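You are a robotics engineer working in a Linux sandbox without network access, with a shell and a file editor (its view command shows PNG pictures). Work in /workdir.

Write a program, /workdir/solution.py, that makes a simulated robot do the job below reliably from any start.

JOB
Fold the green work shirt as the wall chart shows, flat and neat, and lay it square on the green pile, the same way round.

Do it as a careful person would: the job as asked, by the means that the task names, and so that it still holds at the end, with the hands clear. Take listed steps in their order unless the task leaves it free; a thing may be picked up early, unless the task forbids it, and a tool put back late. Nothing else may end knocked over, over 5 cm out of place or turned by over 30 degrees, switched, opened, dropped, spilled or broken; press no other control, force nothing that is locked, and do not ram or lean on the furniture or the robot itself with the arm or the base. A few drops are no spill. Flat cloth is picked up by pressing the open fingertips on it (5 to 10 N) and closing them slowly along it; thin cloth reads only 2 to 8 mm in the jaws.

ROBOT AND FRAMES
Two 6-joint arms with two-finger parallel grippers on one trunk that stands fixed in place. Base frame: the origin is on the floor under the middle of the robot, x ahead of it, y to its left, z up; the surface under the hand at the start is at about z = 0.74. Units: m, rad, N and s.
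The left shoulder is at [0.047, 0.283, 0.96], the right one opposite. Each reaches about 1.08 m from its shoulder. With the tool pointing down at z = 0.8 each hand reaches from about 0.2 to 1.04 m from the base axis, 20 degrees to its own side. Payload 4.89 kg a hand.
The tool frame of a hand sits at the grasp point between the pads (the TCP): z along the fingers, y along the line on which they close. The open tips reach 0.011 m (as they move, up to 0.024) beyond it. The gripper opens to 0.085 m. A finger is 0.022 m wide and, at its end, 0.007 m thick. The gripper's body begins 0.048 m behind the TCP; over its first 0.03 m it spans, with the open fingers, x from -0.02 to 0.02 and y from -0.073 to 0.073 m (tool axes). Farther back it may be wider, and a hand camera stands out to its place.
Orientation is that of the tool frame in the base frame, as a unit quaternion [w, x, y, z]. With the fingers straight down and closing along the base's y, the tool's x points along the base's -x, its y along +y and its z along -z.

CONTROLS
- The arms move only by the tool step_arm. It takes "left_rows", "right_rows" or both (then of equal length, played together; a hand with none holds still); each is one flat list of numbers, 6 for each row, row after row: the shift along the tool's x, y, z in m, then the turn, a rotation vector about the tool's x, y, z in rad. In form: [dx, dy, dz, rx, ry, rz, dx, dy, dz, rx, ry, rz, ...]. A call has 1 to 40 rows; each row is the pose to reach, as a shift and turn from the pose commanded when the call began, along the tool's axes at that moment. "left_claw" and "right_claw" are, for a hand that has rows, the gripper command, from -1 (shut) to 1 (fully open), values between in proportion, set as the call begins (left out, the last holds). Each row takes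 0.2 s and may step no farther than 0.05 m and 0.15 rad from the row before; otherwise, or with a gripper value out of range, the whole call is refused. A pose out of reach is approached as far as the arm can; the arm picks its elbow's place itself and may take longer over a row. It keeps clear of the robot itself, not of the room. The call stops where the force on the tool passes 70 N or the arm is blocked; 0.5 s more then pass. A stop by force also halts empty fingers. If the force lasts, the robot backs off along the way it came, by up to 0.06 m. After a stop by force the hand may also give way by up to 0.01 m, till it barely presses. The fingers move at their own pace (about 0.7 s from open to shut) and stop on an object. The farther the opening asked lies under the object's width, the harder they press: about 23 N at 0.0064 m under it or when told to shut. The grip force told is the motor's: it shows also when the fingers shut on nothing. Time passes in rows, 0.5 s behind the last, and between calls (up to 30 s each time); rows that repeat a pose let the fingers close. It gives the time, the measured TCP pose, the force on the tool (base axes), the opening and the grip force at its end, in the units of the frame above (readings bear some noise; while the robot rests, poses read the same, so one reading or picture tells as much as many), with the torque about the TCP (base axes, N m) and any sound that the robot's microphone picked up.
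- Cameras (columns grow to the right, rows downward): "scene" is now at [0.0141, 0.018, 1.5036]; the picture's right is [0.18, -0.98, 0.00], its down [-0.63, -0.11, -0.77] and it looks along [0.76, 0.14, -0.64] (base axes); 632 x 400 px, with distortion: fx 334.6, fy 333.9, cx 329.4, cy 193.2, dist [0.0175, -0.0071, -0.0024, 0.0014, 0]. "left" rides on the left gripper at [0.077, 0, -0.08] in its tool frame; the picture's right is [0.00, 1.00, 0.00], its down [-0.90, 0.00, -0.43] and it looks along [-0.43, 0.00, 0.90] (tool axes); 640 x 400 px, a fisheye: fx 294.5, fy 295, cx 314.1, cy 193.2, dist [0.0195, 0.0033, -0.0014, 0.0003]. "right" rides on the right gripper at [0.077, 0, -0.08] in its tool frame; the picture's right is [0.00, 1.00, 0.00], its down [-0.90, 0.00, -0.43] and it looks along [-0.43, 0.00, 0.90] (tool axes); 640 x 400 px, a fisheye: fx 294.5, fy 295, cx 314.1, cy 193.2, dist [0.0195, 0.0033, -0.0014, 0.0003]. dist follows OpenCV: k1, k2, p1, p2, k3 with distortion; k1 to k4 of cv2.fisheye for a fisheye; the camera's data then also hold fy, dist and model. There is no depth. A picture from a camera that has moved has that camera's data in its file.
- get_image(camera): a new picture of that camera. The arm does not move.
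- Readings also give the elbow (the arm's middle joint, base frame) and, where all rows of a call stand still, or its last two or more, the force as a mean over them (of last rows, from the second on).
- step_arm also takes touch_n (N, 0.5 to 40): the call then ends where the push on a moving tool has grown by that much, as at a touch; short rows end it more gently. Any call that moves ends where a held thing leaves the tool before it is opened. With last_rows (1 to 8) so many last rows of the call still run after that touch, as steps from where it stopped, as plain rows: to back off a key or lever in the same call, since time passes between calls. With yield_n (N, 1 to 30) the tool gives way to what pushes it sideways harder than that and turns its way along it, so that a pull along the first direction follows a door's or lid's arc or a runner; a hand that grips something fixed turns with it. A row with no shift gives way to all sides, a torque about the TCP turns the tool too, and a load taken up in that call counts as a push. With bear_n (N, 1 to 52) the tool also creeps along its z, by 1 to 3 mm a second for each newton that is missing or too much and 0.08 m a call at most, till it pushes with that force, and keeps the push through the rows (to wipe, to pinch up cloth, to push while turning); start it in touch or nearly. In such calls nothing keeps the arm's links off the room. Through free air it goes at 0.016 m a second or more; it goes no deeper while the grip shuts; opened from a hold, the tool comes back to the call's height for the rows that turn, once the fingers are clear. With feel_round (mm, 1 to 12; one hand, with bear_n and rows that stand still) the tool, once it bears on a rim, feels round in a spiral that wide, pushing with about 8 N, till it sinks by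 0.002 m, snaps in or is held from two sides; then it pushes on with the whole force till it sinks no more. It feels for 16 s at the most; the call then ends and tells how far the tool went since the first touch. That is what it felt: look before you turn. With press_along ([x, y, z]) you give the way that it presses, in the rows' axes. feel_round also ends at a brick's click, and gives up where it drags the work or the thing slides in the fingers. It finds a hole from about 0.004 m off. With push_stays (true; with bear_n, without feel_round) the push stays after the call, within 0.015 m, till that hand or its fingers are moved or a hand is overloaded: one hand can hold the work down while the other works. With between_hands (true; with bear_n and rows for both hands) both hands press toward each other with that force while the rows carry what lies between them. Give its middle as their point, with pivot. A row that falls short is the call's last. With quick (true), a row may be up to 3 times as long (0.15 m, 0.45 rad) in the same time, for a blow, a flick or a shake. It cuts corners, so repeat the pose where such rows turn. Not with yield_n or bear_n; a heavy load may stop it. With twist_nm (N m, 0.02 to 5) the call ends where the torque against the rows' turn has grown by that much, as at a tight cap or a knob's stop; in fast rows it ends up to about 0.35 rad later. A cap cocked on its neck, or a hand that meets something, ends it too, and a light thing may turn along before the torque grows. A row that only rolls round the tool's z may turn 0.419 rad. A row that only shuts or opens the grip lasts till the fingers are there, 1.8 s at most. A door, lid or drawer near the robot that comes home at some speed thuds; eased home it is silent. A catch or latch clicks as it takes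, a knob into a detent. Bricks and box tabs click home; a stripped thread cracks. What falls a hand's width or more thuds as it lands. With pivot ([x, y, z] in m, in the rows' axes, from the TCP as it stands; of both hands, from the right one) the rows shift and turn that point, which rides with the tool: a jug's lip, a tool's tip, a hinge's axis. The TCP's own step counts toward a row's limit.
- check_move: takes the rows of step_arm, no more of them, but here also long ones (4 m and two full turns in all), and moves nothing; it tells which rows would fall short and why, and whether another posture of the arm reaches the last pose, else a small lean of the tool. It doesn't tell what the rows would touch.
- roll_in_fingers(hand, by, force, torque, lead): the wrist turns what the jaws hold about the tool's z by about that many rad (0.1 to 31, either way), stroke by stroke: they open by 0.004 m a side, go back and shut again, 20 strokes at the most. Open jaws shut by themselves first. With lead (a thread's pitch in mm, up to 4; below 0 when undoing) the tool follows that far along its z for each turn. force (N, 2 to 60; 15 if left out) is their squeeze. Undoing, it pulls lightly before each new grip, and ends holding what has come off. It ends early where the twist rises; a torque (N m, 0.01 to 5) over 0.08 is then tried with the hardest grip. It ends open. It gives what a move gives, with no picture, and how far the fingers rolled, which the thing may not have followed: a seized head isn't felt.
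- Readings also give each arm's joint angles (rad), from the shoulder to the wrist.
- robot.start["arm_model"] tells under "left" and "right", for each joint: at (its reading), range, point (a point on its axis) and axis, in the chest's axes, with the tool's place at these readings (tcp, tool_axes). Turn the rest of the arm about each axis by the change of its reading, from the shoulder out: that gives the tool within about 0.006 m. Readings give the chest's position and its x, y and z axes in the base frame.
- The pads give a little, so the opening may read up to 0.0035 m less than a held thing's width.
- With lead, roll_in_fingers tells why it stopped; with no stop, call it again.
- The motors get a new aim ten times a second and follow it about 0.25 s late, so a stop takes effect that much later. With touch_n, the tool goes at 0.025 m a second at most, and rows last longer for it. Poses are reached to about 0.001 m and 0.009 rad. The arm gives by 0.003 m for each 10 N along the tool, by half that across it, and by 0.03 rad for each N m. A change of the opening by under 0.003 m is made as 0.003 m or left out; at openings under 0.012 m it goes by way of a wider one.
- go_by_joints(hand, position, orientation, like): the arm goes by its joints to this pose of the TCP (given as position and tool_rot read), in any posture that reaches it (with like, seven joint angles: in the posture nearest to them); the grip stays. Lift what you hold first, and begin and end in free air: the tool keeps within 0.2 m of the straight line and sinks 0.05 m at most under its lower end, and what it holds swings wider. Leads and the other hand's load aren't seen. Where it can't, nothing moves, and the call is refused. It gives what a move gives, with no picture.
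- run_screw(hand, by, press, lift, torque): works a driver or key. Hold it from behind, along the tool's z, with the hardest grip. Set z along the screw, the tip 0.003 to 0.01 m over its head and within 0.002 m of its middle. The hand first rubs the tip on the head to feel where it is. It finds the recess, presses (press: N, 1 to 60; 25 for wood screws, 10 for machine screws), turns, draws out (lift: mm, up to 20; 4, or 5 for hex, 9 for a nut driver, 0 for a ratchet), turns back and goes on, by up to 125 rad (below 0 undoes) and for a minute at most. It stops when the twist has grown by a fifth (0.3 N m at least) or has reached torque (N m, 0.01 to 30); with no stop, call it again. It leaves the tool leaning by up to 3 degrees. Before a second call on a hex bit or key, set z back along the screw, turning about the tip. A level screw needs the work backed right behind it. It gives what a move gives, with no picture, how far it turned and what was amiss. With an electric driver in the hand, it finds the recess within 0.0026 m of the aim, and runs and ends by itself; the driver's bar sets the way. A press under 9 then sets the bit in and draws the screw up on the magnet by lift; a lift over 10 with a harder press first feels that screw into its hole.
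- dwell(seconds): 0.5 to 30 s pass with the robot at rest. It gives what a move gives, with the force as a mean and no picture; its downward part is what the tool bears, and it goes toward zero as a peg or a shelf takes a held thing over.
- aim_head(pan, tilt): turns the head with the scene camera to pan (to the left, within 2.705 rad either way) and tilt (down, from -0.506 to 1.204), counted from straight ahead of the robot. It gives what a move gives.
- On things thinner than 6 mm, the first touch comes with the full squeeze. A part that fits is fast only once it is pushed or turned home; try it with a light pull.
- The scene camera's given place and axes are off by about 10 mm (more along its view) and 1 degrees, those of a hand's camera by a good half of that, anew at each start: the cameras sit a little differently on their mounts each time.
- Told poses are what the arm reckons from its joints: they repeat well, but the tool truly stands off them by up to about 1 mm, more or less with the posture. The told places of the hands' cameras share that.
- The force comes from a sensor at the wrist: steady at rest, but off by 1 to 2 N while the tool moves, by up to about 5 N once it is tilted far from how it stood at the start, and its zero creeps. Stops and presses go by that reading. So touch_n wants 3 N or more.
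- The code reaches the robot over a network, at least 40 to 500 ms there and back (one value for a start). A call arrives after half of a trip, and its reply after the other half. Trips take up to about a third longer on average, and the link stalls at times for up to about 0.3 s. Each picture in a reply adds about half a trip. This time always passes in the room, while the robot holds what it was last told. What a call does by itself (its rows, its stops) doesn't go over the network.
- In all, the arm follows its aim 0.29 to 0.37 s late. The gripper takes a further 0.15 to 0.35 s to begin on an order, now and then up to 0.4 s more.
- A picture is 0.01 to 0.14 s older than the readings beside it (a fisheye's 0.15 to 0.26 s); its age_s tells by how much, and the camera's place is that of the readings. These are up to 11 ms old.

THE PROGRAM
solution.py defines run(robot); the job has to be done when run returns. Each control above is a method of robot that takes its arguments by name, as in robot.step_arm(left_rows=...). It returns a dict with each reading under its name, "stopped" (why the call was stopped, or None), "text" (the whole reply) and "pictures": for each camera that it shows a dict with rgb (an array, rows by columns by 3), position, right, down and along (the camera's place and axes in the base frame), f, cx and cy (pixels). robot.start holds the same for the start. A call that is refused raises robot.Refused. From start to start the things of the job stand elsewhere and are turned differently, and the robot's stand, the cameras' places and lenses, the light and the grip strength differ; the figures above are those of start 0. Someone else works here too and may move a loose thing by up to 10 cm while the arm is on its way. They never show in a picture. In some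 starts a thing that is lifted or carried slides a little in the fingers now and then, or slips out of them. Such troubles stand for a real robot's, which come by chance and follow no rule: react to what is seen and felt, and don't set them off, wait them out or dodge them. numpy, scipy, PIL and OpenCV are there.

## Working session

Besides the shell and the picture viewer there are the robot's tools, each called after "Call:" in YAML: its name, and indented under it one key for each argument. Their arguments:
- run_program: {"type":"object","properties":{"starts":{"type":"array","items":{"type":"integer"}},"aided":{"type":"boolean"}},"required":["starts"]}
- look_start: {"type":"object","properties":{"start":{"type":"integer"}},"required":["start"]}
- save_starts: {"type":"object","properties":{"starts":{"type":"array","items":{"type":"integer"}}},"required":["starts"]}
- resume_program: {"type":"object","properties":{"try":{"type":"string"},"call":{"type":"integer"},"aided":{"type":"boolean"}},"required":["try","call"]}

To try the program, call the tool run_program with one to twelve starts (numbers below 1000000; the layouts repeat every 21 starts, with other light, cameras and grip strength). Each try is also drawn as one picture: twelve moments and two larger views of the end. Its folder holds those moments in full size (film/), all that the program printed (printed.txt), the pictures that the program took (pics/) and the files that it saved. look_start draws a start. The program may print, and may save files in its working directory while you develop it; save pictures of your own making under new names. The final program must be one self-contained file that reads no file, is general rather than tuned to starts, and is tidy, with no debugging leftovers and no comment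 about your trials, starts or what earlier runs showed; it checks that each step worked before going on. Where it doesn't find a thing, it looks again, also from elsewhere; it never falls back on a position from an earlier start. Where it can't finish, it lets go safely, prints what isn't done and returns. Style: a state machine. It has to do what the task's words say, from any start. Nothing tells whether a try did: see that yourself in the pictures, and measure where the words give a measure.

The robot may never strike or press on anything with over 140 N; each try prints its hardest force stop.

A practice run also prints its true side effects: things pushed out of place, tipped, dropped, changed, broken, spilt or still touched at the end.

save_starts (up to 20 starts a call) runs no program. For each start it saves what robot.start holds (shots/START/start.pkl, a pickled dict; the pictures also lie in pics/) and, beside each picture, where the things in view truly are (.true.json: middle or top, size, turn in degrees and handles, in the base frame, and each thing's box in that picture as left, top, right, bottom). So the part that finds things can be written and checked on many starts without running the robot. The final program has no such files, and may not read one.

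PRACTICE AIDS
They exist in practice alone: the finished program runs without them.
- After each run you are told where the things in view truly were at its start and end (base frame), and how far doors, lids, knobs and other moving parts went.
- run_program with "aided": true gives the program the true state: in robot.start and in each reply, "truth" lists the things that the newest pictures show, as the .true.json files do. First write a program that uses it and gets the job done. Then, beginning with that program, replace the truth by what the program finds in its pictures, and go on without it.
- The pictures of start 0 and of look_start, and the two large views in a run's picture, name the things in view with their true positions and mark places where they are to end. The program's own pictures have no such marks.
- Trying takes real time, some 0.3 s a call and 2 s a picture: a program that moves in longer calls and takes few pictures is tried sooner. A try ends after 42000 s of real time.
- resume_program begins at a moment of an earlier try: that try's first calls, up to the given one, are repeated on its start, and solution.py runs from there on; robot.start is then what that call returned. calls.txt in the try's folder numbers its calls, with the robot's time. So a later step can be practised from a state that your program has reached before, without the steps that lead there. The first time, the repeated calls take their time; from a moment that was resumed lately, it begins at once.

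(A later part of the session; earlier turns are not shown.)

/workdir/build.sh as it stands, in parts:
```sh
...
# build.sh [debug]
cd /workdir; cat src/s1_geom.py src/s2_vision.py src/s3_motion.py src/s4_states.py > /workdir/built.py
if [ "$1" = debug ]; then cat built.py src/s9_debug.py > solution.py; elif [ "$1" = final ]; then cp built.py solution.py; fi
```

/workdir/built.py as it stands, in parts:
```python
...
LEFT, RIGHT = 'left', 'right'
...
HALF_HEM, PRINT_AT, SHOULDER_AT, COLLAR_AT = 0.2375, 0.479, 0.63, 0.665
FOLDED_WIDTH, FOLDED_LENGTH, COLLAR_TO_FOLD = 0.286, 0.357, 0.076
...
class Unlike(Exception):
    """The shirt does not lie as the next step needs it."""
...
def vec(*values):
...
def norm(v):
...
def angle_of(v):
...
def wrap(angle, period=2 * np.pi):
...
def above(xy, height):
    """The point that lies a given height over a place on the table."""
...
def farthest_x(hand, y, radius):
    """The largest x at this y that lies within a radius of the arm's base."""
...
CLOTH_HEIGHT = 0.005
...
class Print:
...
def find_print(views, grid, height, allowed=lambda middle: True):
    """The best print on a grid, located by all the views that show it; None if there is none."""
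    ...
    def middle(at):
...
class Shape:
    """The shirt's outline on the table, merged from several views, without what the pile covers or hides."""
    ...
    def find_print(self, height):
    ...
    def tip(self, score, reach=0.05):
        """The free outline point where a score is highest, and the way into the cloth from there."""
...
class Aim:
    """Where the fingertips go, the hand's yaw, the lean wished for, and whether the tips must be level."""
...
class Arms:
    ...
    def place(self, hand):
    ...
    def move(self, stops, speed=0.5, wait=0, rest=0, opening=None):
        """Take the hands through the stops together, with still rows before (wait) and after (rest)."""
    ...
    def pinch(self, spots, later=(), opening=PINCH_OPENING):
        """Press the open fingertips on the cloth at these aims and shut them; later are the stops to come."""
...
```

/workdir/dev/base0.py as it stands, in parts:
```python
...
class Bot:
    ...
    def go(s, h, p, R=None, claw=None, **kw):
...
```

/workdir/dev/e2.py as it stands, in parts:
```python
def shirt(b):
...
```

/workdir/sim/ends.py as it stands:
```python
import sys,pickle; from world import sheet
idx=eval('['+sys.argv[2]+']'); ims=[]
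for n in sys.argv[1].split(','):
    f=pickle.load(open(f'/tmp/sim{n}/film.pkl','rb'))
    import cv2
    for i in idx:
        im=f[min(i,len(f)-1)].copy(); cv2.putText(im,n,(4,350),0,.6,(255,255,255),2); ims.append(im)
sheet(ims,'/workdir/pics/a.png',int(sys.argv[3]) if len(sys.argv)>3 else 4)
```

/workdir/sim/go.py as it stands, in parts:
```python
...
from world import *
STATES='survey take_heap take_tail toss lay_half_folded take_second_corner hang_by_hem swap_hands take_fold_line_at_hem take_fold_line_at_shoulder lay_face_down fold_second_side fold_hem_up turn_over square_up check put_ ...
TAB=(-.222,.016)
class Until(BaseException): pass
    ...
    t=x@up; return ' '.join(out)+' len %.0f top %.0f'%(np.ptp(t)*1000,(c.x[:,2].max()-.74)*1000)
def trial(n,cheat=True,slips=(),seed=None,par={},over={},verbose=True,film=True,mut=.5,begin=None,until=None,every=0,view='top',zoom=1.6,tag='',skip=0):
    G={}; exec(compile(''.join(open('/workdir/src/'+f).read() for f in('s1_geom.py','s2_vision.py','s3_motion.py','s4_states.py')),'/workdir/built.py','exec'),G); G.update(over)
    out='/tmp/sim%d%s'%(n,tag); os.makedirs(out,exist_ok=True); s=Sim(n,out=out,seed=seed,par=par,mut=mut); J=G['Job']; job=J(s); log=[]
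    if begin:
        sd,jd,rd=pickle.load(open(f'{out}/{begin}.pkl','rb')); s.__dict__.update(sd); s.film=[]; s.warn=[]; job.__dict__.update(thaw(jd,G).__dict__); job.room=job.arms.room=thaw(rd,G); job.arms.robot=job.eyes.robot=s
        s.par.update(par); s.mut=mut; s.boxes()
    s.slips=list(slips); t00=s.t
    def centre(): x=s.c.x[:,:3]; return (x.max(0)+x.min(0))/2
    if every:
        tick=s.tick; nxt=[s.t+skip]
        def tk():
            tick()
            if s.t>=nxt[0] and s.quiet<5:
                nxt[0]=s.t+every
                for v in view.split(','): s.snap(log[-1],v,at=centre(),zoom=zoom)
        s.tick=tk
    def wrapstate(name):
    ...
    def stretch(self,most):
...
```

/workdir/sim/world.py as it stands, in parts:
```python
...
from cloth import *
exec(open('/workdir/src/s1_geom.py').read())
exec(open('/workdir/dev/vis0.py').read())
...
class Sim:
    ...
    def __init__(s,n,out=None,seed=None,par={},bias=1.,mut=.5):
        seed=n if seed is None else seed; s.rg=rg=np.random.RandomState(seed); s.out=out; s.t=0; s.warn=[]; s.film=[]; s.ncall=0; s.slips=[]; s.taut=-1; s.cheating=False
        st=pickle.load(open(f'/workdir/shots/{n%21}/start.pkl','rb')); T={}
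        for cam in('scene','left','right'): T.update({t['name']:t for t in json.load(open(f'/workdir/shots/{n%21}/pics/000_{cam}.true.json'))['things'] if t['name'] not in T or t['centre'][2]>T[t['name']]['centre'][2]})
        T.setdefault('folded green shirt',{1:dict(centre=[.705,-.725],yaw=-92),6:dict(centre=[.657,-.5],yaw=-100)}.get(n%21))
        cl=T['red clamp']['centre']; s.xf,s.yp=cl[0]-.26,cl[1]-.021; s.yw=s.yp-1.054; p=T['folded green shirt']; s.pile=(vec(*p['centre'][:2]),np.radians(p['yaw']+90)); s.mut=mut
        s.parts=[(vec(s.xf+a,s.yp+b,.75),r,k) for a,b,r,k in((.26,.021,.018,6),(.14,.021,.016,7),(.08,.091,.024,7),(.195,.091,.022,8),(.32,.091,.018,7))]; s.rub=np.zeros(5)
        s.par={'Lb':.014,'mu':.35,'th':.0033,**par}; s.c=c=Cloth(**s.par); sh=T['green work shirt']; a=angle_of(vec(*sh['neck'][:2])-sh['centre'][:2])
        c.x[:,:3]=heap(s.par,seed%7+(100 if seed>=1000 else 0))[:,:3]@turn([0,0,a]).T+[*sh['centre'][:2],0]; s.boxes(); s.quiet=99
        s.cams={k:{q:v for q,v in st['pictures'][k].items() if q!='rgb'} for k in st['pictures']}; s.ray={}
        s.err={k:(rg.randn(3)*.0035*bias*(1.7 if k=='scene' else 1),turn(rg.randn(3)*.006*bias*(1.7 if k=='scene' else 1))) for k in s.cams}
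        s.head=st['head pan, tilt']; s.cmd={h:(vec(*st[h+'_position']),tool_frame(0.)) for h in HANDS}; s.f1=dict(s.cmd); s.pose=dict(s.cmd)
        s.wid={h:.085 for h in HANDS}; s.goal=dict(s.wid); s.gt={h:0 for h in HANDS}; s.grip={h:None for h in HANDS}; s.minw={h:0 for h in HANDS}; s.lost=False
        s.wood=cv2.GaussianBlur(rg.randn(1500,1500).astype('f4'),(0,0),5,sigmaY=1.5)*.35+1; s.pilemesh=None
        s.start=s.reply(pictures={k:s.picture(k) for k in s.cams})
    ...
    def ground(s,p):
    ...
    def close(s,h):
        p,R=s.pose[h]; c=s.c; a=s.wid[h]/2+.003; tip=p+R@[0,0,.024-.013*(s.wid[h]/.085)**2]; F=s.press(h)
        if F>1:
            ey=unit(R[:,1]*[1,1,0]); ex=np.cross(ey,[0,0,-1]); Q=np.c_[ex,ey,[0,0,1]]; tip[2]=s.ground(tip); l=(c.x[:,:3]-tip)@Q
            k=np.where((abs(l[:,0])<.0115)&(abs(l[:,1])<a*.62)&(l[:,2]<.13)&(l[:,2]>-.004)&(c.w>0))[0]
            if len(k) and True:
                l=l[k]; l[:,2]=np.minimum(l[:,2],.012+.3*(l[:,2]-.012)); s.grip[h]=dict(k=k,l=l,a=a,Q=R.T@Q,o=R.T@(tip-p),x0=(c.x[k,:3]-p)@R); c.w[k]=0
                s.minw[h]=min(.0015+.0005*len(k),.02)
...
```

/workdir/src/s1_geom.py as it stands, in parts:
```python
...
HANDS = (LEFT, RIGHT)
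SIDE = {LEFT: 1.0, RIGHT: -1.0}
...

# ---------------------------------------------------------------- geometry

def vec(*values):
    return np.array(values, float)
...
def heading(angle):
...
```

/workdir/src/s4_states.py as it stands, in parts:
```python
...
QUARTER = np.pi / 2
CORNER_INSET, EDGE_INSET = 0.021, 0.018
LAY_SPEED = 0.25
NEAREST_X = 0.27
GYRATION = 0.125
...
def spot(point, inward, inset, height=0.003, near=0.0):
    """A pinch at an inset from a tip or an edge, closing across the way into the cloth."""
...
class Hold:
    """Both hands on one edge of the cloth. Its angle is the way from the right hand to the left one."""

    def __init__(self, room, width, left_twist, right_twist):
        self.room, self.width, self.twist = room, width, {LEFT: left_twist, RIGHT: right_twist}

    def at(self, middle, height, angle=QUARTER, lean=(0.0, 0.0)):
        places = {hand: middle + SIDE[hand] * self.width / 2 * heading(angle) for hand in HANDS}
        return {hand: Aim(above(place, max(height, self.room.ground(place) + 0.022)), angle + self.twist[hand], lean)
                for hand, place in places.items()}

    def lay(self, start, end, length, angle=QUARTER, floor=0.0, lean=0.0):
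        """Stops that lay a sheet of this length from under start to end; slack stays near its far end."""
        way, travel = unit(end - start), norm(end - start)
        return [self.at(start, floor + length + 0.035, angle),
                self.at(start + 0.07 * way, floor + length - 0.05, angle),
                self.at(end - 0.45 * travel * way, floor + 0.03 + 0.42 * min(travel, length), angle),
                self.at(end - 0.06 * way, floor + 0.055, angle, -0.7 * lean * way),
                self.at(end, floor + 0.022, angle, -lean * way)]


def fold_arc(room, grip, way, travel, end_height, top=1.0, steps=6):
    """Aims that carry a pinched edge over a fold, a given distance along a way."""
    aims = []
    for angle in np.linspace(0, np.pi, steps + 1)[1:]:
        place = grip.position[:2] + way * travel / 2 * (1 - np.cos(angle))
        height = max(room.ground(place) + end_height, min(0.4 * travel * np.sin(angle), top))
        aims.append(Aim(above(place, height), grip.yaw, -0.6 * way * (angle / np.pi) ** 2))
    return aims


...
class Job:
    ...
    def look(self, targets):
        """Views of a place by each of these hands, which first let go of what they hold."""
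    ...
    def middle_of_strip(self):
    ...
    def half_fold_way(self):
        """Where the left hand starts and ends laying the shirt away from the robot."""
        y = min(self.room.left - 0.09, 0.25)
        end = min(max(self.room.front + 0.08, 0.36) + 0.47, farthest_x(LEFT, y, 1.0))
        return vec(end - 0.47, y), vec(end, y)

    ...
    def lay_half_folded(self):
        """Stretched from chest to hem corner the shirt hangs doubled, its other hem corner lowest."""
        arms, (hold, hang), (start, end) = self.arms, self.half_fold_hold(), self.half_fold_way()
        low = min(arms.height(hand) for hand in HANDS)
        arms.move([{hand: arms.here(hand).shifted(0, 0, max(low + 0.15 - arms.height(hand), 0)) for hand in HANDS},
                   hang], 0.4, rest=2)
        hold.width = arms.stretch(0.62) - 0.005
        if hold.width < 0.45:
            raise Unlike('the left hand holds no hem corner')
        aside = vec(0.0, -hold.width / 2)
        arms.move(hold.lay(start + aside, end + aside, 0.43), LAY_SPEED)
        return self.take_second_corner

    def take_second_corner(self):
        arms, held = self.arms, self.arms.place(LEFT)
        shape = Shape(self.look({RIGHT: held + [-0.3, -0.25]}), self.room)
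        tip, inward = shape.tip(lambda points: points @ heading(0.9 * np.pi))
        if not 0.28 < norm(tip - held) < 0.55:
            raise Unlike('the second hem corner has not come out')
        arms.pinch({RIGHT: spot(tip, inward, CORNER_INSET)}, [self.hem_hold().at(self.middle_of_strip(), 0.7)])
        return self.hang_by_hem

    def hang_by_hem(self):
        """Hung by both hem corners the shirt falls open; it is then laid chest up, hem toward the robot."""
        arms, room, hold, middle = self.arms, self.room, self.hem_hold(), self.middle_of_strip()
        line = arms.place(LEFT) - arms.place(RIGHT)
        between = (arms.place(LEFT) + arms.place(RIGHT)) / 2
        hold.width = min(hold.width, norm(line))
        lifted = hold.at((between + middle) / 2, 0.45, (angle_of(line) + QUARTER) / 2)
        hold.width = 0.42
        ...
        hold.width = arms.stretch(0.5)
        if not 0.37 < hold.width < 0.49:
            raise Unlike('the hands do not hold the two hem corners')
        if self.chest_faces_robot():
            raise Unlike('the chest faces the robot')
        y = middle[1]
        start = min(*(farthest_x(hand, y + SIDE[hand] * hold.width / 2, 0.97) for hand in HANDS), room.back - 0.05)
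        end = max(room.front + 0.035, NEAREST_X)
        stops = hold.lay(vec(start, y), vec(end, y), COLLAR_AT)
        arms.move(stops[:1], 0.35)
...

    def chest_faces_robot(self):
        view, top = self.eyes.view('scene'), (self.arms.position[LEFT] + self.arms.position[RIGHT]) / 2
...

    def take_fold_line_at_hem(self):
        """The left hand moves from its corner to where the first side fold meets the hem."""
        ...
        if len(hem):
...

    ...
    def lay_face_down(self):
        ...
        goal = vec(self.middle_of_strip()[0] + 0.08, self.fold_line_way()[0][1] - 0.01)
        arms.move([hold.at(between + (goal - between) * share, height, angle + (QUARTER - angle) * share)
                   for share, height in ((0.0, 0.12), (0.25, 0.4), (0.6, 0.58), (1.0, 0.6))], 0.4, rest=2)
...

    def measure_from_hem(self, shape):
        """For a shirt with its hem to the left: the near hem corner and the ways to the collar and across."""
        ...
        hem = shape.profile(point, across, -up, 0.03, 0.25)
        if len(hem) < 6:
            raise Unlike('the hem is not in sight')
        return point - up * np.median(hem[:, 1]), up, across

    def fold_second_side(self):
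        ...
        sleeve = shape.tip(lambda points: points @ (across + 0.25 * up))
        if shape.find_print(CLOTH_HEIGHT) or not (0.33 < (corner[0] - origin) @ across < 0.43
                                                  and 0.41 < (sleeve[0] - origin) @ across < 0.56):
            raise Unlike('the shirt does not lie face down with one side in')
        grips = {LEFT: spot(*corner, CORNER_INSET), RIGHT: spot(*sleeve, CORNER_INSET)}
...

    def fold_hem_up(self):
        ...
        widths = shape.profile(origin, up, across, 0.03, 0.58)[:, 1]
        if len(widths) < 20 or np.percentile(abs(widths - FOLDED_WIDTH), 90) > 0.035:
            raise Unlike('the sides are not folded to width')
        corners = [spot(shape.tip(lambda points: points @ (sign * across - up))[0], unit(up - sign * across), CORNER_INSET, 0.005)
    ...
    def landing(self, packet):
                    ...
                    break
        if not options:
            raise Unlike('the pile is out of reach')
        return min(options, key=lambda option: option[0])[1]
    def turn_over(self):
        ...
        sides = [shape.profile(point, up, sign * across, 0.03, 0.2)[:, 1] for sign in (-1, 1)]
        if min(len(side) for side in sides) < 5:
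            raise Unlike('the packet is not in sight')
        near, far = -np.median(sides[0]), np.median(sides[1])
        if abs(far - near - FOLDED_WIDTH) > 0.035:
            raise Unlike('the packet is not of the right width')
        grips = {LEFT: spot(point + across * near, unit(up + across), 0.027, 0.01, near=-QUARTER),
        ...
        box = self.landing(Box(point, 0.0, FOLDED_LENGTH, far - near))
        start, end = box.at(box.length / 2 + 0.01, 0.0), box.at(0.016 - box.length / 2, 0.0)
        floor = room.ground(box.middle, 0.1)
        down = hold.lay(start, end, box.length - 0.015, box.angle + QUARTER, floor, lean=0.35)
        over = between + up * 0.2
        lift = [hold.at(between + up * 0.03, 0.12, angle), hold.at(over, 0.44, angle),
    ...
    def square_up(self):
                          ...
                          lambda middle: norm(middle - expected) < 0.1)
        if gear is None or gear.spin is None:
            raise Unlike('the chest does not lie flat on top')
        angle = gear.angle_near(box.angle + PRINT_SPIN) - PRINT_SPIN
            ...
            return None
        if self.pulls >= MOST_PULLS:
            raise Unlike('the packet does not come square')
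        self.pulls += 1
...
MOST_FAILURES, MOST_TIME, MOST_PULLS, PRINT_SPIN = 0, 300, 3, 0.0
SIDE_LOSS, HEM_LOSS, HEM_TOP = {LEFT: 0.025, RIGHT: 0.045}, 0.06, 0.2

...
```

View /workdir/pics/a.png

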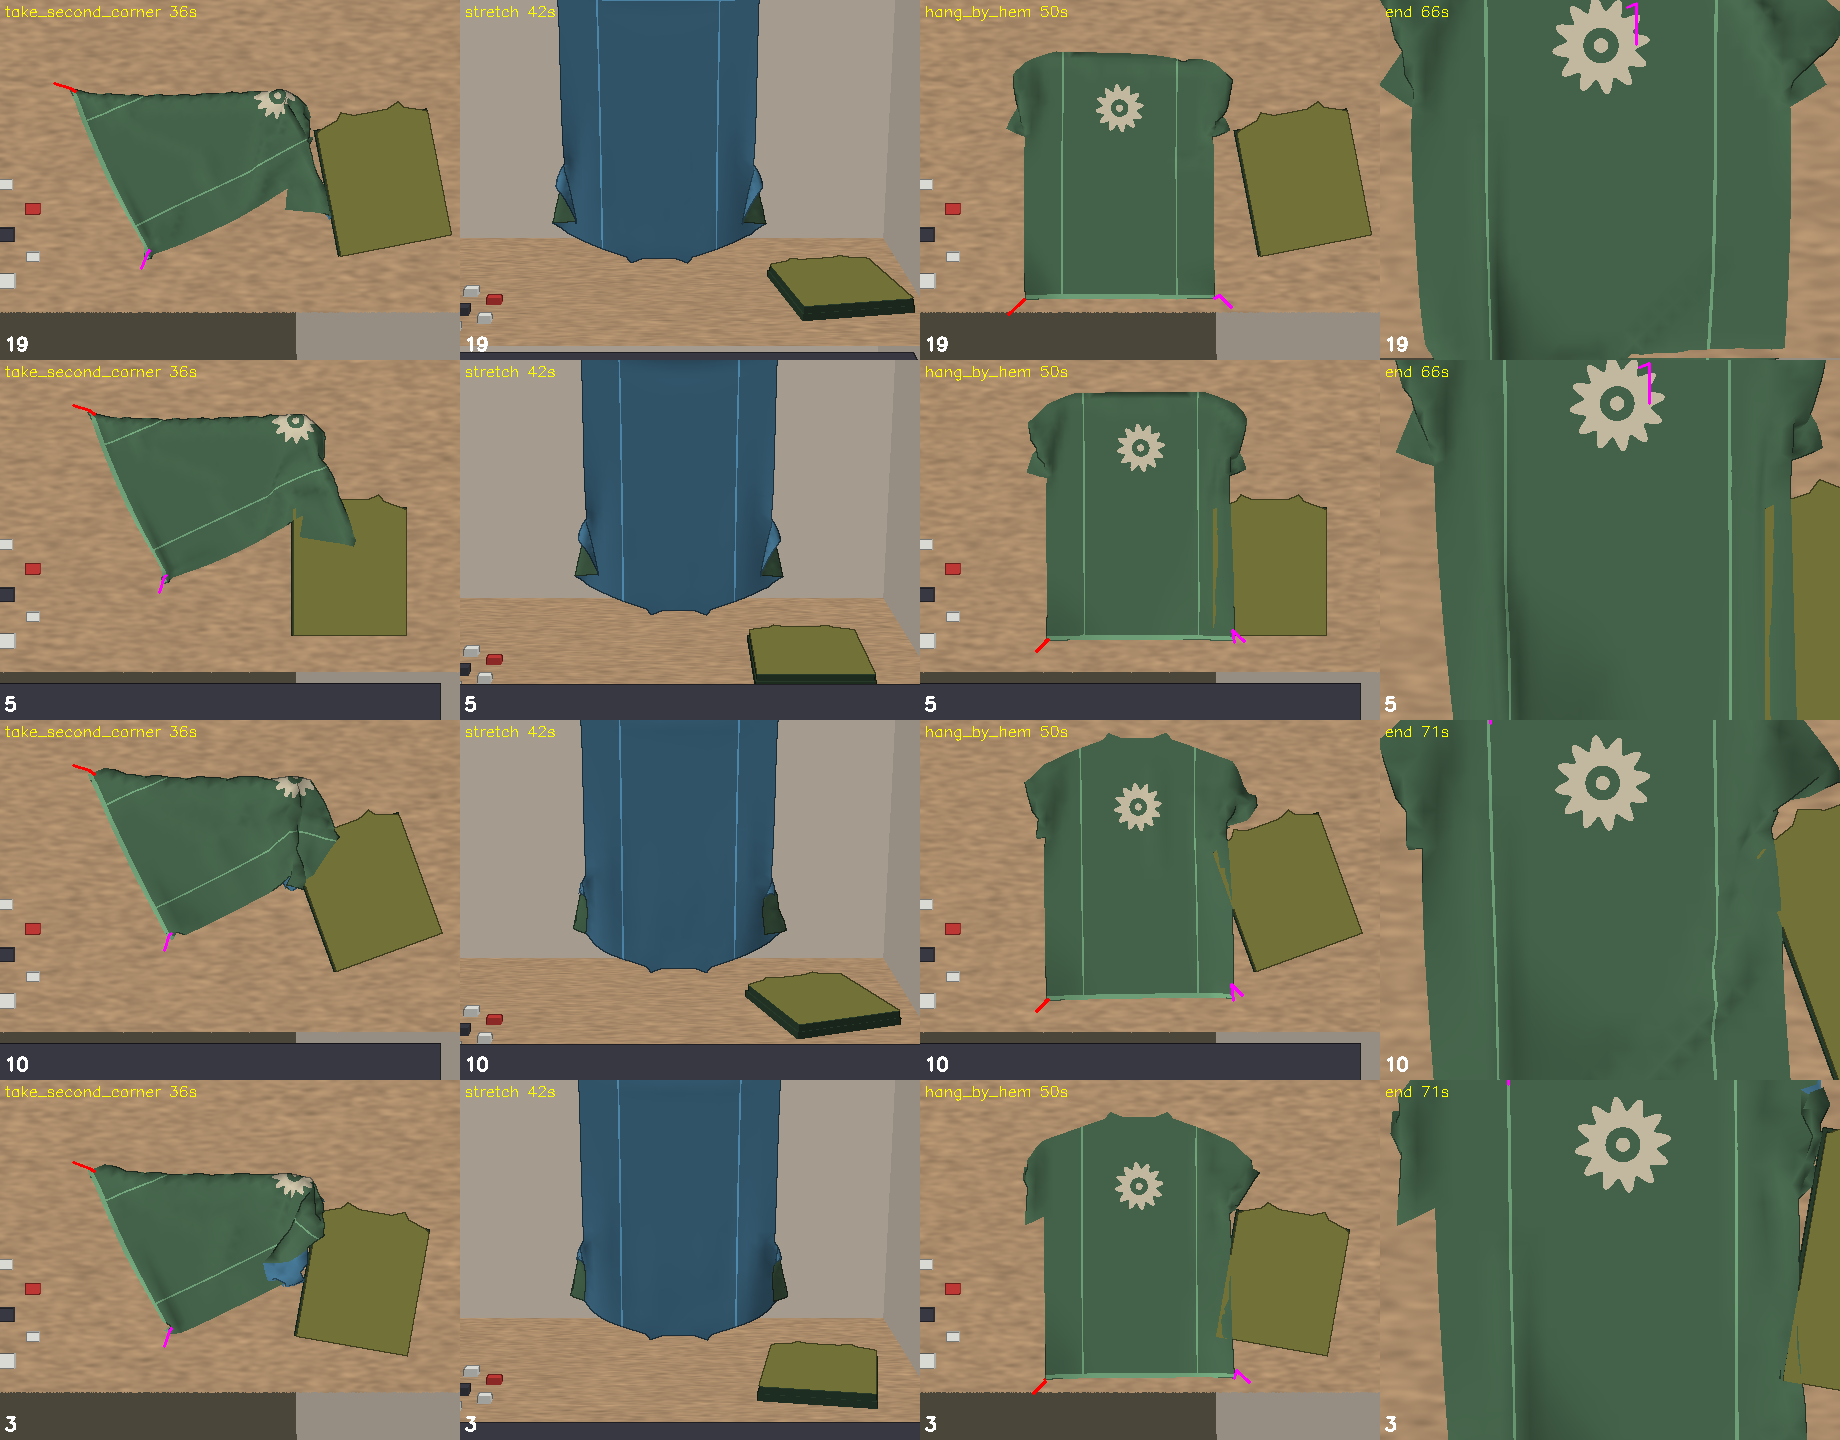

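```bash
cd /workdir && python - <<'E'
s=open('src/s4_states.py').read()
# lay: drag-biased
old=s[s.index("    def lay(self, start"):s.index("def fold_arc")]
new='''    def lay(self, end, way, length, angle=QUARTER, floor=0.0, lean=0.0, drag=0.04, height=0.022):
        """Stops that lay a hanging sheet out along a way, trailing its lower edge by drag before it stays."""
        flat = length + 0.022 - height
        return [self.at(end - (flat + drag) * way, floor + length + 0.03, angle),
                self.at(end - (flat - 0.05) * way, floor + length - 0.03, angle),
                self.at(end - 0.4 * flat * way, floor + height + 0.44 * flat, angle),
                self.at(end - 0.05 * way, floor + height + 0.04, angle, -0.7 * lean * way),
                self.at(end, floor + height, angle, -lean * way)]


'''
s=s.replace(old,new)
s=s.replace("""        end = min(max(self.room.front + 0.08, 0.36) + 0.47, farthest_x(LEFT, y, 1.0))
        return vec(end - 0.47, y), vec(end, y)""","""        end = min(max(self.room.front + 0.08, 0.36) + 0.47, farthest_x(LEFT, y, 1.0))
        return vec(end - 0.47, y), vec(end, y)""")
s=s.replace("""        aside = vec(0.0, -hold.width / 2)
        arms.move(hold.lay(start + aside, end + aside, 0.43), LAY_SPEED)""","""        arms.move(hold.lay(end - [0.0, hold.width / 2], vec(1.0, 0.0), 0.43), LAY_SPEED)""")
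old=s[s.index("        y = middle[1]\n        start = min("):s.index("    def chest_faces_robot")]
new='''        stops = hold.lay(vec(NEAREST_X, middle[1]), vec(-1.0, 0.0), COLLAR_AT, drag=0.06, height=0.14)
        arms.move(stops[:1], 0.35)
        arms.move(stops[1:], LAY_SPEED)
        return self.take_shoulder

'''
s=s.replace(old,new)
old=s[s.index("    def take_fold_line_at_hem"):s.index("    def measure_from_hem")]
new='''    def side_hold(self, width=0.58):
        """The hold by a hem corner and its shoulder, and where the hands' middle ends laying the shirt."""
        end = vec(max(self.room.front + 0.05, 0.38) - 0.04, self.room.left - 0.05 - width / 2)
        return Hold(self.room, width, -np.pi, 0.0), end

    def take_shoulder(self):
        """The right hand moves from its corner to where the first side fold meets the shoulder."""
        arms, hem = self.arms, self.arms.place(LEFT)
        shape = Shape(self.look({RIGHT: hem + [0.46, -0.2]}), self.room)
        gear = shape.find_print(CLOTH_HEIGHT)
        if gear is None:
            raise Unlike('the chest does not show')
        up, left = vec(1.0, 0.0), vec(0.0, 1.0)
        collar = shape.tip(lambda points: points @ (up + 0.15 * left))[0]
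        rim = shape.outline[shape.free & ((shape.outline - collar) @ left > 0.02)]
        rim = rim[abs(np.linalg.norm(rim - collar, axis=1) - COLLAR_TO_FOLD) < 0.003]
        if not len(rim) or norm(collar - gear.middle - [COLLAR_AT - PRINT_AT, 0.07]) > 0.06:
            raise Unlike('the shoulder does not lie open')
        grip = spot(rim[np.argmax(rim @ up)], -up, EDGE_INSET, near=np.pi)
        hold, end = self.side_hold()
        stops = hold.lay(end, -up, 0.52, QUARTER + SIDE_SLANT)
        arms.pinch({RIGHT: grip}, [stops[0], stops[-1]])
        return self.lay_face_down

    def lay_face_down(self):
        """Hung by hem corner and shoulder, the shirt is laid chest down, and that side is folded in."""
        arms, (hold, end), last = self.arms, self.side_hold(), QUARTER + SIDE_SLANT
        line = arms.place(LEFT) - arms.place(RIGHT)
        between, angle = (arms.place(LEFT) + arms.place(RIGHT)) / 2, np.pi + wrap(angle_of(line) - np.pi)
        hold.width = min(norm(line), 0.57)
        goal = vec(self.middle_of_strip()[0] + 0.08, end[1] - 0.01)
        arms.move([hold.at(between + (goal - between) * share, height, angle + (last - angle) * share)
                   for share, height in ((0.0, 0.15), (0.25, 0.42), (0.6, 0.58), (1.0, 0.6))], 0.4, rest=2)
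        hold, end = self.side_hold(arms.stretch(0.67))
        if not 0.54 < hold.width < 0.66:
            raise Unlike('the hands do not hold hem corner and shoulder')
        across = vec(1.0, 0.0)
        stops = hold.lay(end, -across, 0.52, last, drag=0.02)
        shoulder, corner = stops[-1][RIGHT], stops[-1][LEFT]
        fold = vec(shoulder.position[0], corner.position[1] - 0.005)
        flap = HALF_HEM - FOLDED_WIDTH / 2 - FIRST_LOSS
        stops[-1][LEFT] = Aim(above(fold - 0.75 * flap * across, 0.05), corner.yaw)
        stops += [{RIGHT: shoulder, LEFT: Aim(above(fold + share * flap * across, height), corner.yaw, -lean * across)}
                  for share, height, lean in ((0.0, 0.07, 0.0), (0.7, 0.05, 0.4), (1.0, 0.022, 0.6))]
        arms.move(stops[:1], 0.35)
        arms.move(stops[1:], LAY_SPEED)
        self.shirt_at = end + [0.27, 0.0]
        return self.fold_second_side

'''
s=s.replace(old,new)
s=s.replace("NEAREST_X = 0.27","NEAREST_X = 0.3\nSIDE_SLANT = 0.14")
s=s.replace("""        start, end = box.at(box.length / 2 + 0.01, 0.0), box.at(0.016 - box.length / 2, 0.0)
        floor = room.ground(box.middle, 0.1)
        down = hold.lay(start, end, box.length - 0.015, box.angle + QUARTER, floor, lean=0.35)
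""","""        start, end = box.at(box.length / 2 + 0.01, 0.0), box.at(0.016 - box.length / 2, 0.0)
        floor = room.ground(box.middle, 0.1)
        down = hold.lay(end, -box.along, box.length - 0.015, box.angle + QUARTER, floor, lean=0.35, drag=0.02)
""")
s=s.replace("SIDE_LOSS, HEM_LOSS, HEM_TOP =","FIRST_LOSS = 0.02\nSIDE_LOSS, HEM_LOSS, HEM_TOP =")
open('src/s4_states.py','w').write(s)
g=open('sim/go.py').read()
g=g.replace("take_fold_line_at_hem take_fold_line_at_shoulder","take_shoulder")
open('sim/go.py','w').write(g)
w=open('sim/world.py').read()
w=w.replace("{'Lb':.014,'mu':.35,'th':.0033,**par}","{'Lb':.014,'mu':.35,'th':.004,'h':.02375,**par}").replace("(abs(l[:,0])<.0115)&(abs(l[:,1])<a*.62)","(abs(l[:,0])<.0145)&(abs(l[:,1])<a*.7)")
open('sim/world.py','w').write(w)
E
cd sim; cat > four.sh <<'E'
#!/bin/bash
# four.sh "a,b" "c,d" args...
a=$1; b=$2; shift; shift
(python go.py $a "$@" > /tmp/o1 2>&1 & python go.py $b "$@" > /tmp/o2 2>&1; wait); cat /tmp/o1 /tmp/o2 | grep -v '^ *[0-9.]* [a-z_]* $\|^room\|0.52[0-9] {\|^Not done' | cut -c1-220
E
chmod +x four.sh; ./four.sh 19,5 10,3 until=turn_over;  python ends.py 19,5,10,3 4,5,6,7,-2 5
```

```text
       stretch 0.470 {'left': array([-0.238,  0.   ]), 'right': array([0.238, 0.   ])}
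       stretch 0.618 {'left': array([-0.238,  0.   ]), 'right': array([-0.119,  0.618])}
  72.3 fold_second_side -166..238(390) -142..238(379) -142..238(371) -119..360(477) -119..238(340) len 659 top 40
  85.2 fold_hem_up -142..119(261) -142..119(261) -142..143(242) -119..143(253) -119..143(227) len 666 top 82
  99.2 turn_over -166..119(236) -142..119(222) -119..119(219) -119..143(261) -119..143(247) len 346 top 92
19 fold_hem_up -166..119(236) -142..119(220) -119..119(220) -119..143(261) -119..143(247) len 346 top 91 wall 13 []
       stretch 0.467 {'left': array([-0.238,  0.   ]), 'right': array([0.238, 0.   ])}
       stretch 0.611 {'left': array([-0.238,  0.   ]), 'right': array([-0.135,  0.621])}
  72.0 fold_second_side -166..238(388) -142..238(372) -142..238(346) -119..360(461) -119..238(338) len 664 top 88
  84.8 fold_hem_up -142..119(261) -142..143(284) -142..166(293) -142..166(282) -119..190(251) len 647 top 78
  98.9 turn_over -142..166(261) -142..166(254) -142..166(306) -142..166(301) -119..190(280) len 330 top 115
5 fold_hem_up -142..166(261) -142..166(254) -142..166(306) -142..166(301) -119..190(280) len 330 top 115 wall 14 []
       stretch 0.467 {'left': array([-0.238,  0.   ]), 'right': array([0.238, 0.   ])}
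       stretch 0.615 {'left': array([-0.238,  0.   ]), 'right': array([-0.119,  0.618])}
  72.0 fold_second_side -166..238(396) -142..238(380) -142..238(372) -119..360(471) -119..238(334) len 664 top 45
  84.8 fold_hem_up -166..119(276) -142..143(274) -142..143(274) -119..166(272) -95..194(255) len 656 top 86
  98.9 turn_over -166..143(254) -166..143(256) -142..166(291) -119..166(278) -119..190(274) len 327 top 98
10 fold_hem_up -166..143(254) -166..143(256) -142..166(291) -119..166(278) -119..190(274) len 327 top 98 wall 12 []
       stretch 0.469 {'left': array([-0.238,  0.   ]), 'right': array([0.238, 0.   ])}
take_shoulder: the right hand is empty
3 take_shoulder 238..-238(425) 238..-238(438) 238..-238(440) 309..-309(531) 238..-238(474) len 612 top 148 wall 6 []
```

View /workdir/pics/a.png

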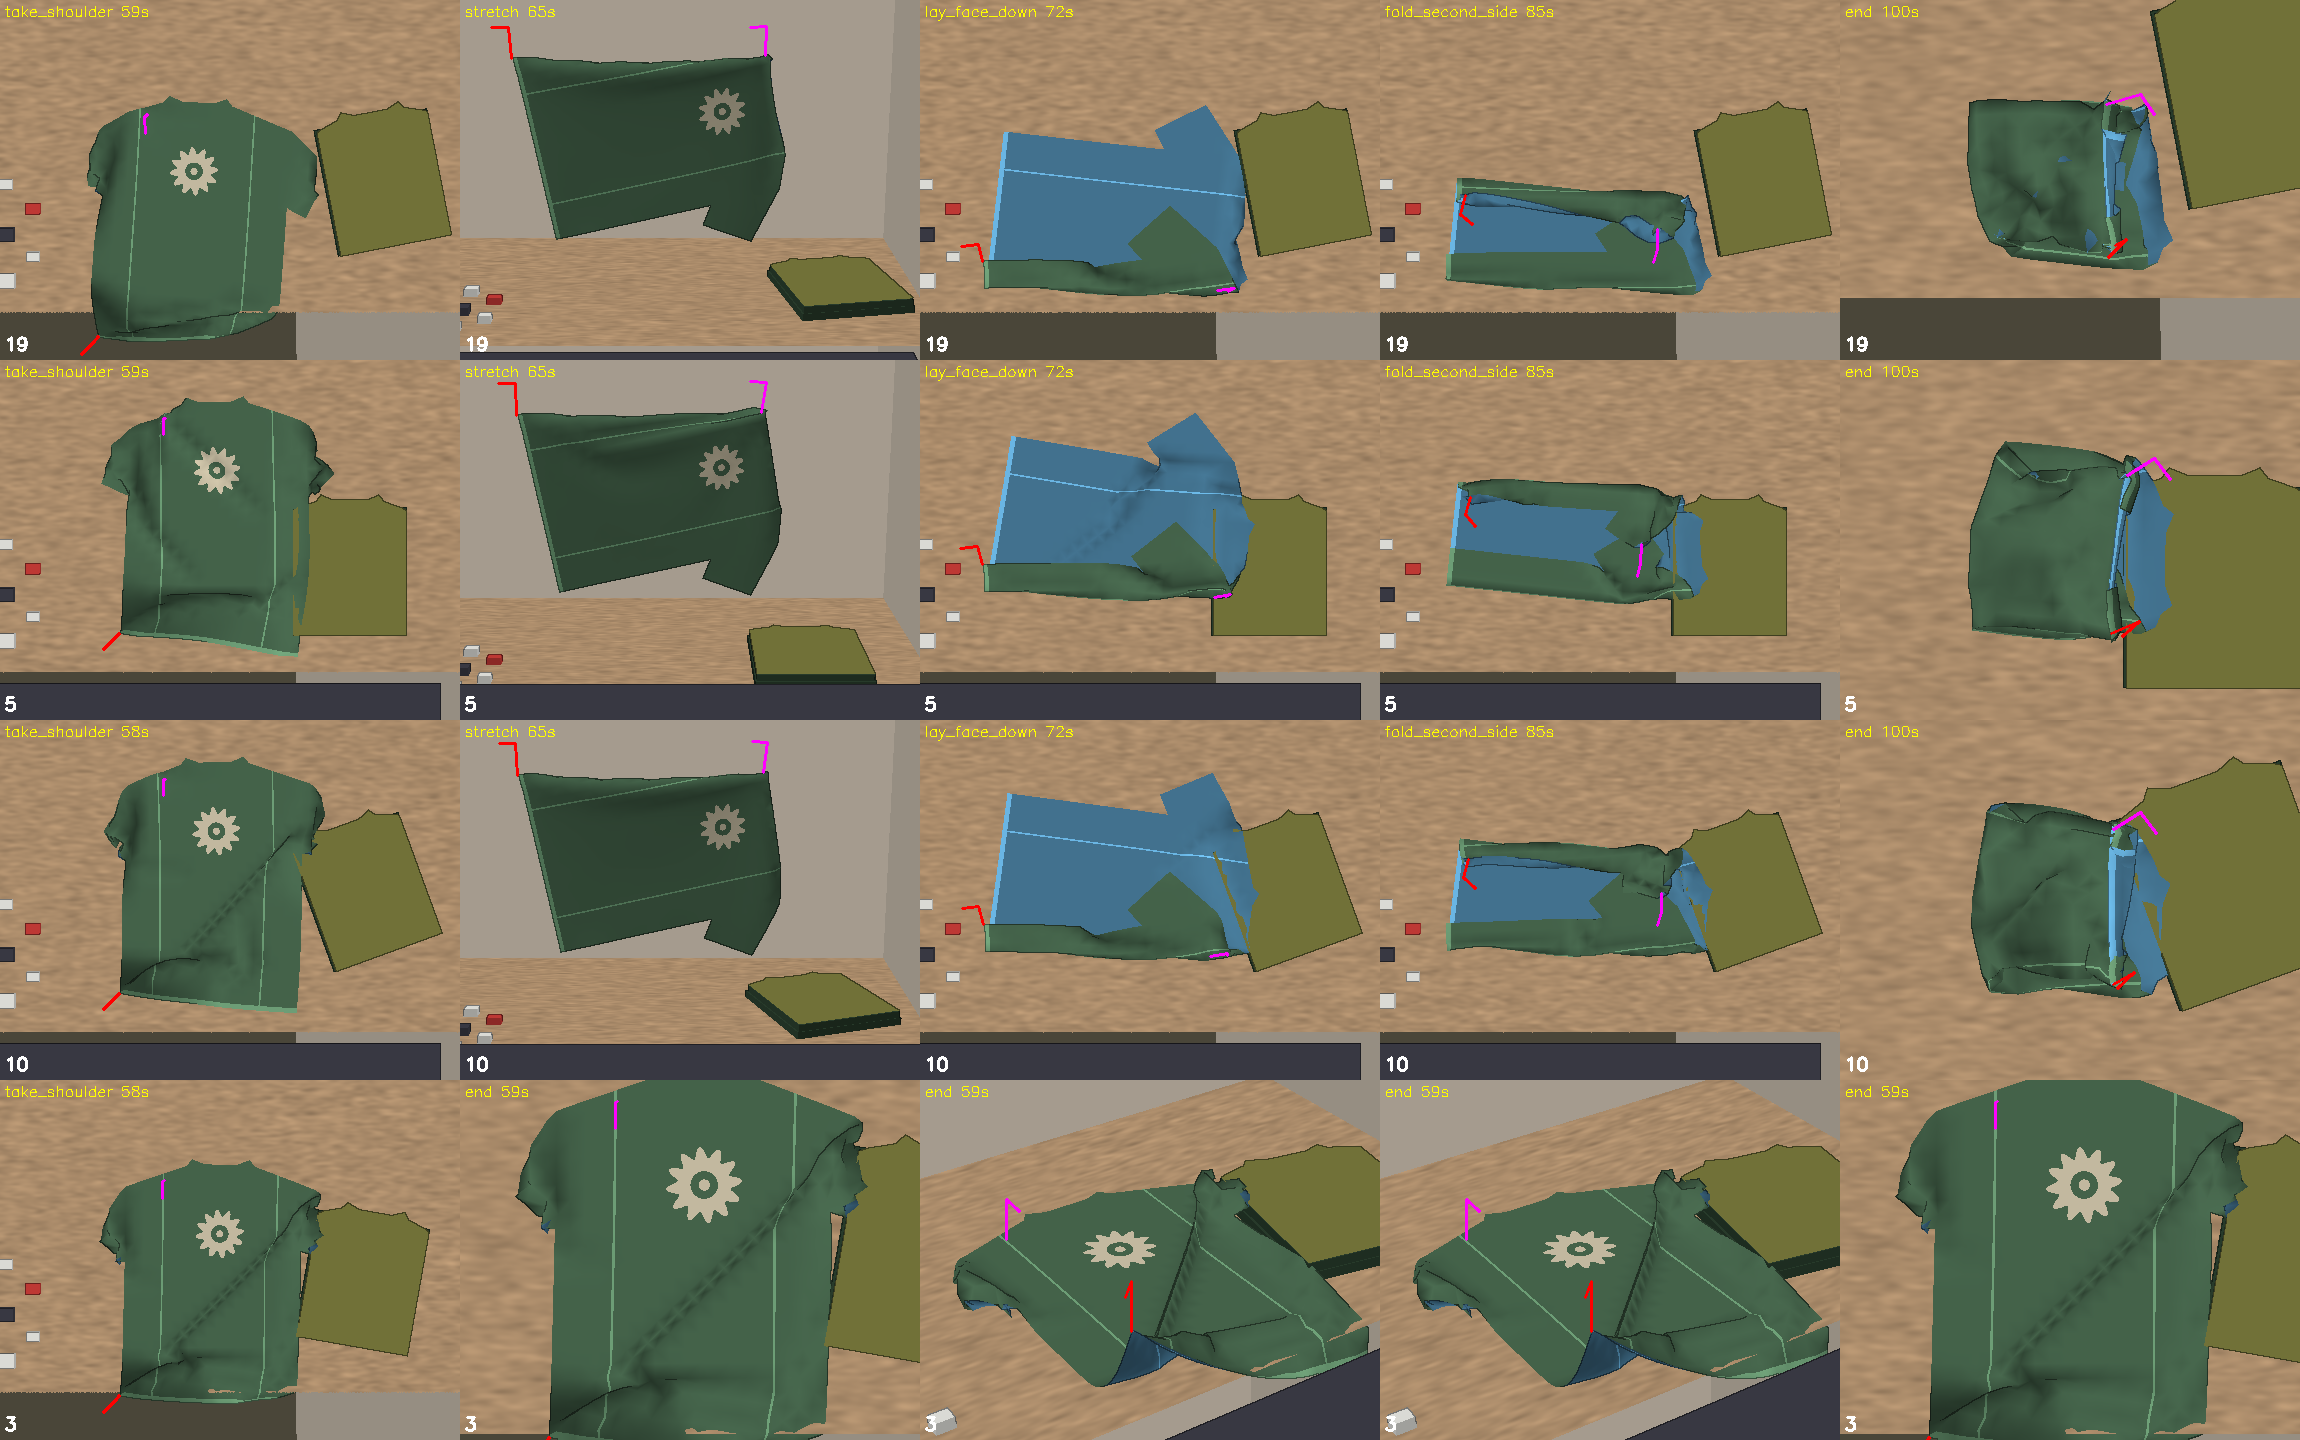

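```bash
cd /workdir && python - <<'E'
import re
s=open('src/s4_states.py').read()
s=s.replace('''    """Both hands on one edge of the cloth. Its angle is the way from the right hand to the left one."""

    def __init__(self, room, width, left_twist, right_twist):
        self.room, self.width, self.twist = room, width, {LEFT: left_twist, RIGHT: right_twist}
''','''    """Both hands on one edge of the cloth, the left one higher by rise. Its angle points from right to left."""

    def __init__(self, room, width, left_twist, right_twist, rise=0.0):
        self.room, self.width, self.twist = room, width, {LEFT: left_twist, RIGHT: right_twist}
        self.rise = {LEFT: rise, RIGHT: 0.0}
''')
s=s.replace('''        places = {hand: middle + SIDE[hand] * self.width / 2 * heading(angle) for hand in HANDS}
        return {hand: Aim(above(place, max(height, self.room.ground(place) + 0.022)), angle + self.twist[hand], lean)
                for hand, place in places.items()}
''','''        half = np.sqrt(self.width ** 2 - self.rise[LEFT] ** 2) / 2 * heading(angle)
        places = {hand: middle + SIDE[hand] * half for hand in HANDS}
        return {hand: Aim(above(place, max(height + self.rise[hand], self.room.ground(place) + 0.022)),
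                          angle + self.twist[hand], lean) for hand, place in places.items()}
''')
s=s.replace('''        end = vec(max(self.room.front + 0.05, 0.38) - 0.04, self.room.left - 0.05 - width / 2)
        return Hold(self.room, width, -np.pi, 0.0), end''','''        end = vec(max(self.room.front + 0.05, 0.37), self.room.left - 0.04 - width / 2)
        return Hold(self.room, width, -np.pi, 0.0, FLAP - 0.01), end''')
s=s.replace("stops = hold.lay(end, -up, 0.52, QUARTER + SIDE_SLANT)","stops = hold.lay(end, -up, 0.5)")
s=s.replace("arms, (hold, end), last = self.arms, self.side_hold(), QUARTER + SIDE_SLANT","arms, (hold, end) = self.arms, self.side_hold()").replace("angle + (last - angle) * share","angle + (QUARTER - angle) * share")
s=s.replace("((0.0, 0.15), (0.25, 0.42), (0.6, 0.58), (1.0, 0.6))], 0.4, rest=2)","((0.0, 0.12), (0.25, 0.38), (0.6, 0.54), (1.0, 0.56))], 0.4, rest=2)")
old=s[s.index("        across = vec(1.0, 0.0)\n        stops = hold.lay(end, -across"):s.index("        arms.move(stops[:1], 0.35)\n        arms.move(stops[1:], LAY_SPEED)\n        self.shirt_at = end + [0.27")]
new='''        across = vec(1.0, 0.0)
        stops = hold.lay(end, -across, 0.5, drag=0.02)
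        shoulder, corner = stops[-1][RIGHT], stops[-1][LEFT]
        stops += [{RIGHT: shoulder, LEFT: Aim(above(corner.position[:2] + share * (FLAP - FIRST_LOSS) * across, height),
                                              corner.yaw, -lean * across)}
                  for share, height, lean in ((0.65, 0.06, 0.4), (1.0, 0.022, 0.6))]
'''
s=s.replace(old,new).replace("SIDE_SLANT = 0.14","FLAP = HALF_HEM - FOLDED_WIDTH / 2")
# checks
def conv(m):
    ind,cond,msg=m.group(1),m.group(2),m.group(3)
    return None
rep=[("""        if hold.width < 0.45:
            raise Unlike('the left hand holds no hem corner')""","""        expect(hold.width > 0.45, 'the left hand holds no hem corner')"""),
("""        if not 0.28 < norm(tip - held) < 0.55:
            raise Unlike('the second hem corner has not come out')""","""        expect(0.28 < norm(tip - held) < 0.55, 'the second hem corner has not come out')"""),
("""        if not 0.37 < hold.width < 0.49:
            raise Unlike('the hands do not hold the two hem corners')
        if self.chest_faces_robot():
            raise Unlike('the chest faces the robot')""","""        expect(0.37 < hold.width < 0.49, 'the hands do not hold the two hem corners')
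        expect(not self.chest_faces_robot(), 'the chest faces the robot')"""),
("""        if gear is None:
            raise Unlike('the chest does not show')""","""        expect(gear is not None, 'the chest does not show')"""),
("""        if not len(rim) or norm(collar - gear.middle - [COLLAR_AT - PRINT_AT, 0.07]) > 0.06:
            raise Unlike('the shoulder does not lie open')""","""        expect(len(rim) and norm(collar - gear.middle - [COLLAR_AT - PRINT_AT, 0.07]) < 0.06,
               'the shoulder does not lie open')"""),
("""        if not 0.54 < hold.width < 0.66:
            raise Unlike('the hands do not hold hem corner and shoulder')""","""        expect(0.54 < hold.width < 0.66, 'the hands do not hold hem corner and shoulder')"""),
("""        if len(hem) < 6:
            raise Unlike('the hem is not in sight')""","""        expect(len(hem) >= 6, 'the hem is not in sight')"""),
("""        if shape.find_print(CLOTH_HEIGHT) or not (0.33 < (corner[0] - origin) @ across < 0.43
                                                  and 0.41 < (sleeve[0] - origin) @ across < 0.56):
            raise Unlike('the shirt does not lie face down with one side in')""","""        expect(0.33 < (corner[0] - origin) @ across < 0.43 and 0.41 < (sleeve[0] - origin) @ across < 0.56
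               and not shape.find_print(CLOTH_HEIGHT), 'the shirt does not lie face down with one side in')"""),
("""        if len(widths) < 20 or np.percentile(abs(widths - FOLDED_WIDTH), 90) > 0.035:
            raise Unlike('the sides are not folded to width')""","""        expect(len(widths) >= 20 and np.percentile(abs(widths - FOLDED_WIDTH), 90) < 0.035,
               'the sides are not folded to width')"""),
("""        if not options:
            raise Unlike('the pile is out of reach')""","""        expect(options, 'the pile is out of reach')"""),
("""        if min(len(side) for side in sides) < 5:
            raise Unlike('the packet is not in sight')""","""        expect(min(len(side) for side in sides) >= 5, 'the packet is not in sight')"""),
("""        if abs(far - near - FOLDED_WIDTH) > 0.035:
            raise Unlike('the packet is not of the right width')""","""        expect(abs(far - near - FOLDED_WIDTH) < 0.035, 'the packet is not of the right width')"""),
("""        if gear is None or gear.spin is None:
            raise Unlike('the chest does not lie flat on top')""","""        expect(gear and gear.spin is not None, 'the chest does not lie flat on top')"""),
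("""        if self.pulls >= MOST_PULLS:
            raise Unlike('the packet does not come square')""","""        expect(self.pulls < MOST_PULLS, 'the packet does not come square')"""),
]
for a,b in rep:
    assert a in s,a
    s=s.replace(a,b)
open('src/s4_states.py','w').write(s)
s=open('src/s1_geom.py').read()
s=s.replace('''

# ---------------------------------------------------------------- geometry''','''

def expect(condition, otherwise):
    if not condition:
        raise Unlike(otherwise)


# ---------------------------------------------------------------- geometry''')
open('src/s1_geom.py','w').write(s)
g=open('sim/go.py').read()
g=g.replace("G.update(over)\n","""G.update(over)
    if lax:
        def expect(c,m):
            if not c:
                print('       UNLIKE',m)
                if not any(k in m for k in('width','one side in')): raise G['Unlike'](m)
        G['expect']=expect
""").replace("tag='',skip=0)","tag='',skip=0,lax=True)")
open('sim/go.py','w').write(g)
w=open('sim/world.py').read()
w=w.replace("""            if len(k) and True:""","""            if not len(k): k=np.where((np.hypot(l[:,0],l[:,1])<.021)&(l[:,2]<.13)&(l[:,2]>-.004)&(c.w>0))[0]
            if len(k):""")
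open('sim/world.py','w').write(w)
E
cd sim; ./four.sh 19,5 10,3 until=square_up;  python ends.py 19,5,10,3 5,6,7,8,-2 5
```

```text
       stretch 0.470 {'left': array([-0.238,  0.   ]), 'right': array([0.238, 0.   ])}
       stretch 0.615 {'left': array([-0.238,  0.   ]), 'right': array([-0.119,  0.618])}
  72.0 fold_second_side -142..238(379) -142..238(378) -142..238(365) -119..360(478) -119..238(349) len 670 top 44
fold_second_side: an edge of the shirt is not in sight
19 fold_second_side -142..238(380) -142..238(378) -142..238(366) -119..360(479) -119..238(356) len 667 top 26 wall 14 []
       stretch 0.467 {'left': array([-0.238,  0.   ]), 'right': array([0.238, 0.   ])}
       stretch 0.613 {'left': array([-0.238,  0.   ]), 'right': array([-0.135,  0.621])}
  72.0 fold_second_side -142..238(380) -142..238(377) -142..238(360) -119..360(476) -119..238(349) len 658 top 88
fold_second_side: an edge of the shirt is not in sight
5 fold_second_side -142..238(380) -142..238(380) -142..238(376) -119..360(478) -119..238(353) len 654 top 64 wall 12 []
       stretch 0.467 {'left': array([-0.238,  0.   ]), 'right': array([0.238, 0.   ])}
       stretch 0.616 {'left': array([-0.238,  0.   ]), 'right': array([-0.119,  0.618])}
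  71.7 fold_second_side -142..238(380) -142..238(379) -142..238(369) -119..360(476) -119..238(343) len 659 top 61
fold_second_side: an edge of the shirt is not in sight
10 fold_second_side -142..238(380) -142..238(380) -142..238(380) -142..360(499) -142..238(366) len 656 top 46 wall 13 []
       stretch 0.469 {'left': array([-0.238,  0.   ]), 'right': array([0.238, 0.   ])}
       stretch 0.609 {'left': array([-0.238,  0.   ]), 'right': array([-0.146,  0.61 ])}
  71.7 fold_second_side -142..238(380) -142..238(380) -142..238(375) -142..360(485) -142..238(349) len 658 top 50
fold_second_side: an edge of the shirt is not in sight
3 fold_second_side -142..238(380) -142..238(380) -142..238(380) -142..360(501) -142..238(368) len 652 top 48 wall 12 []
```

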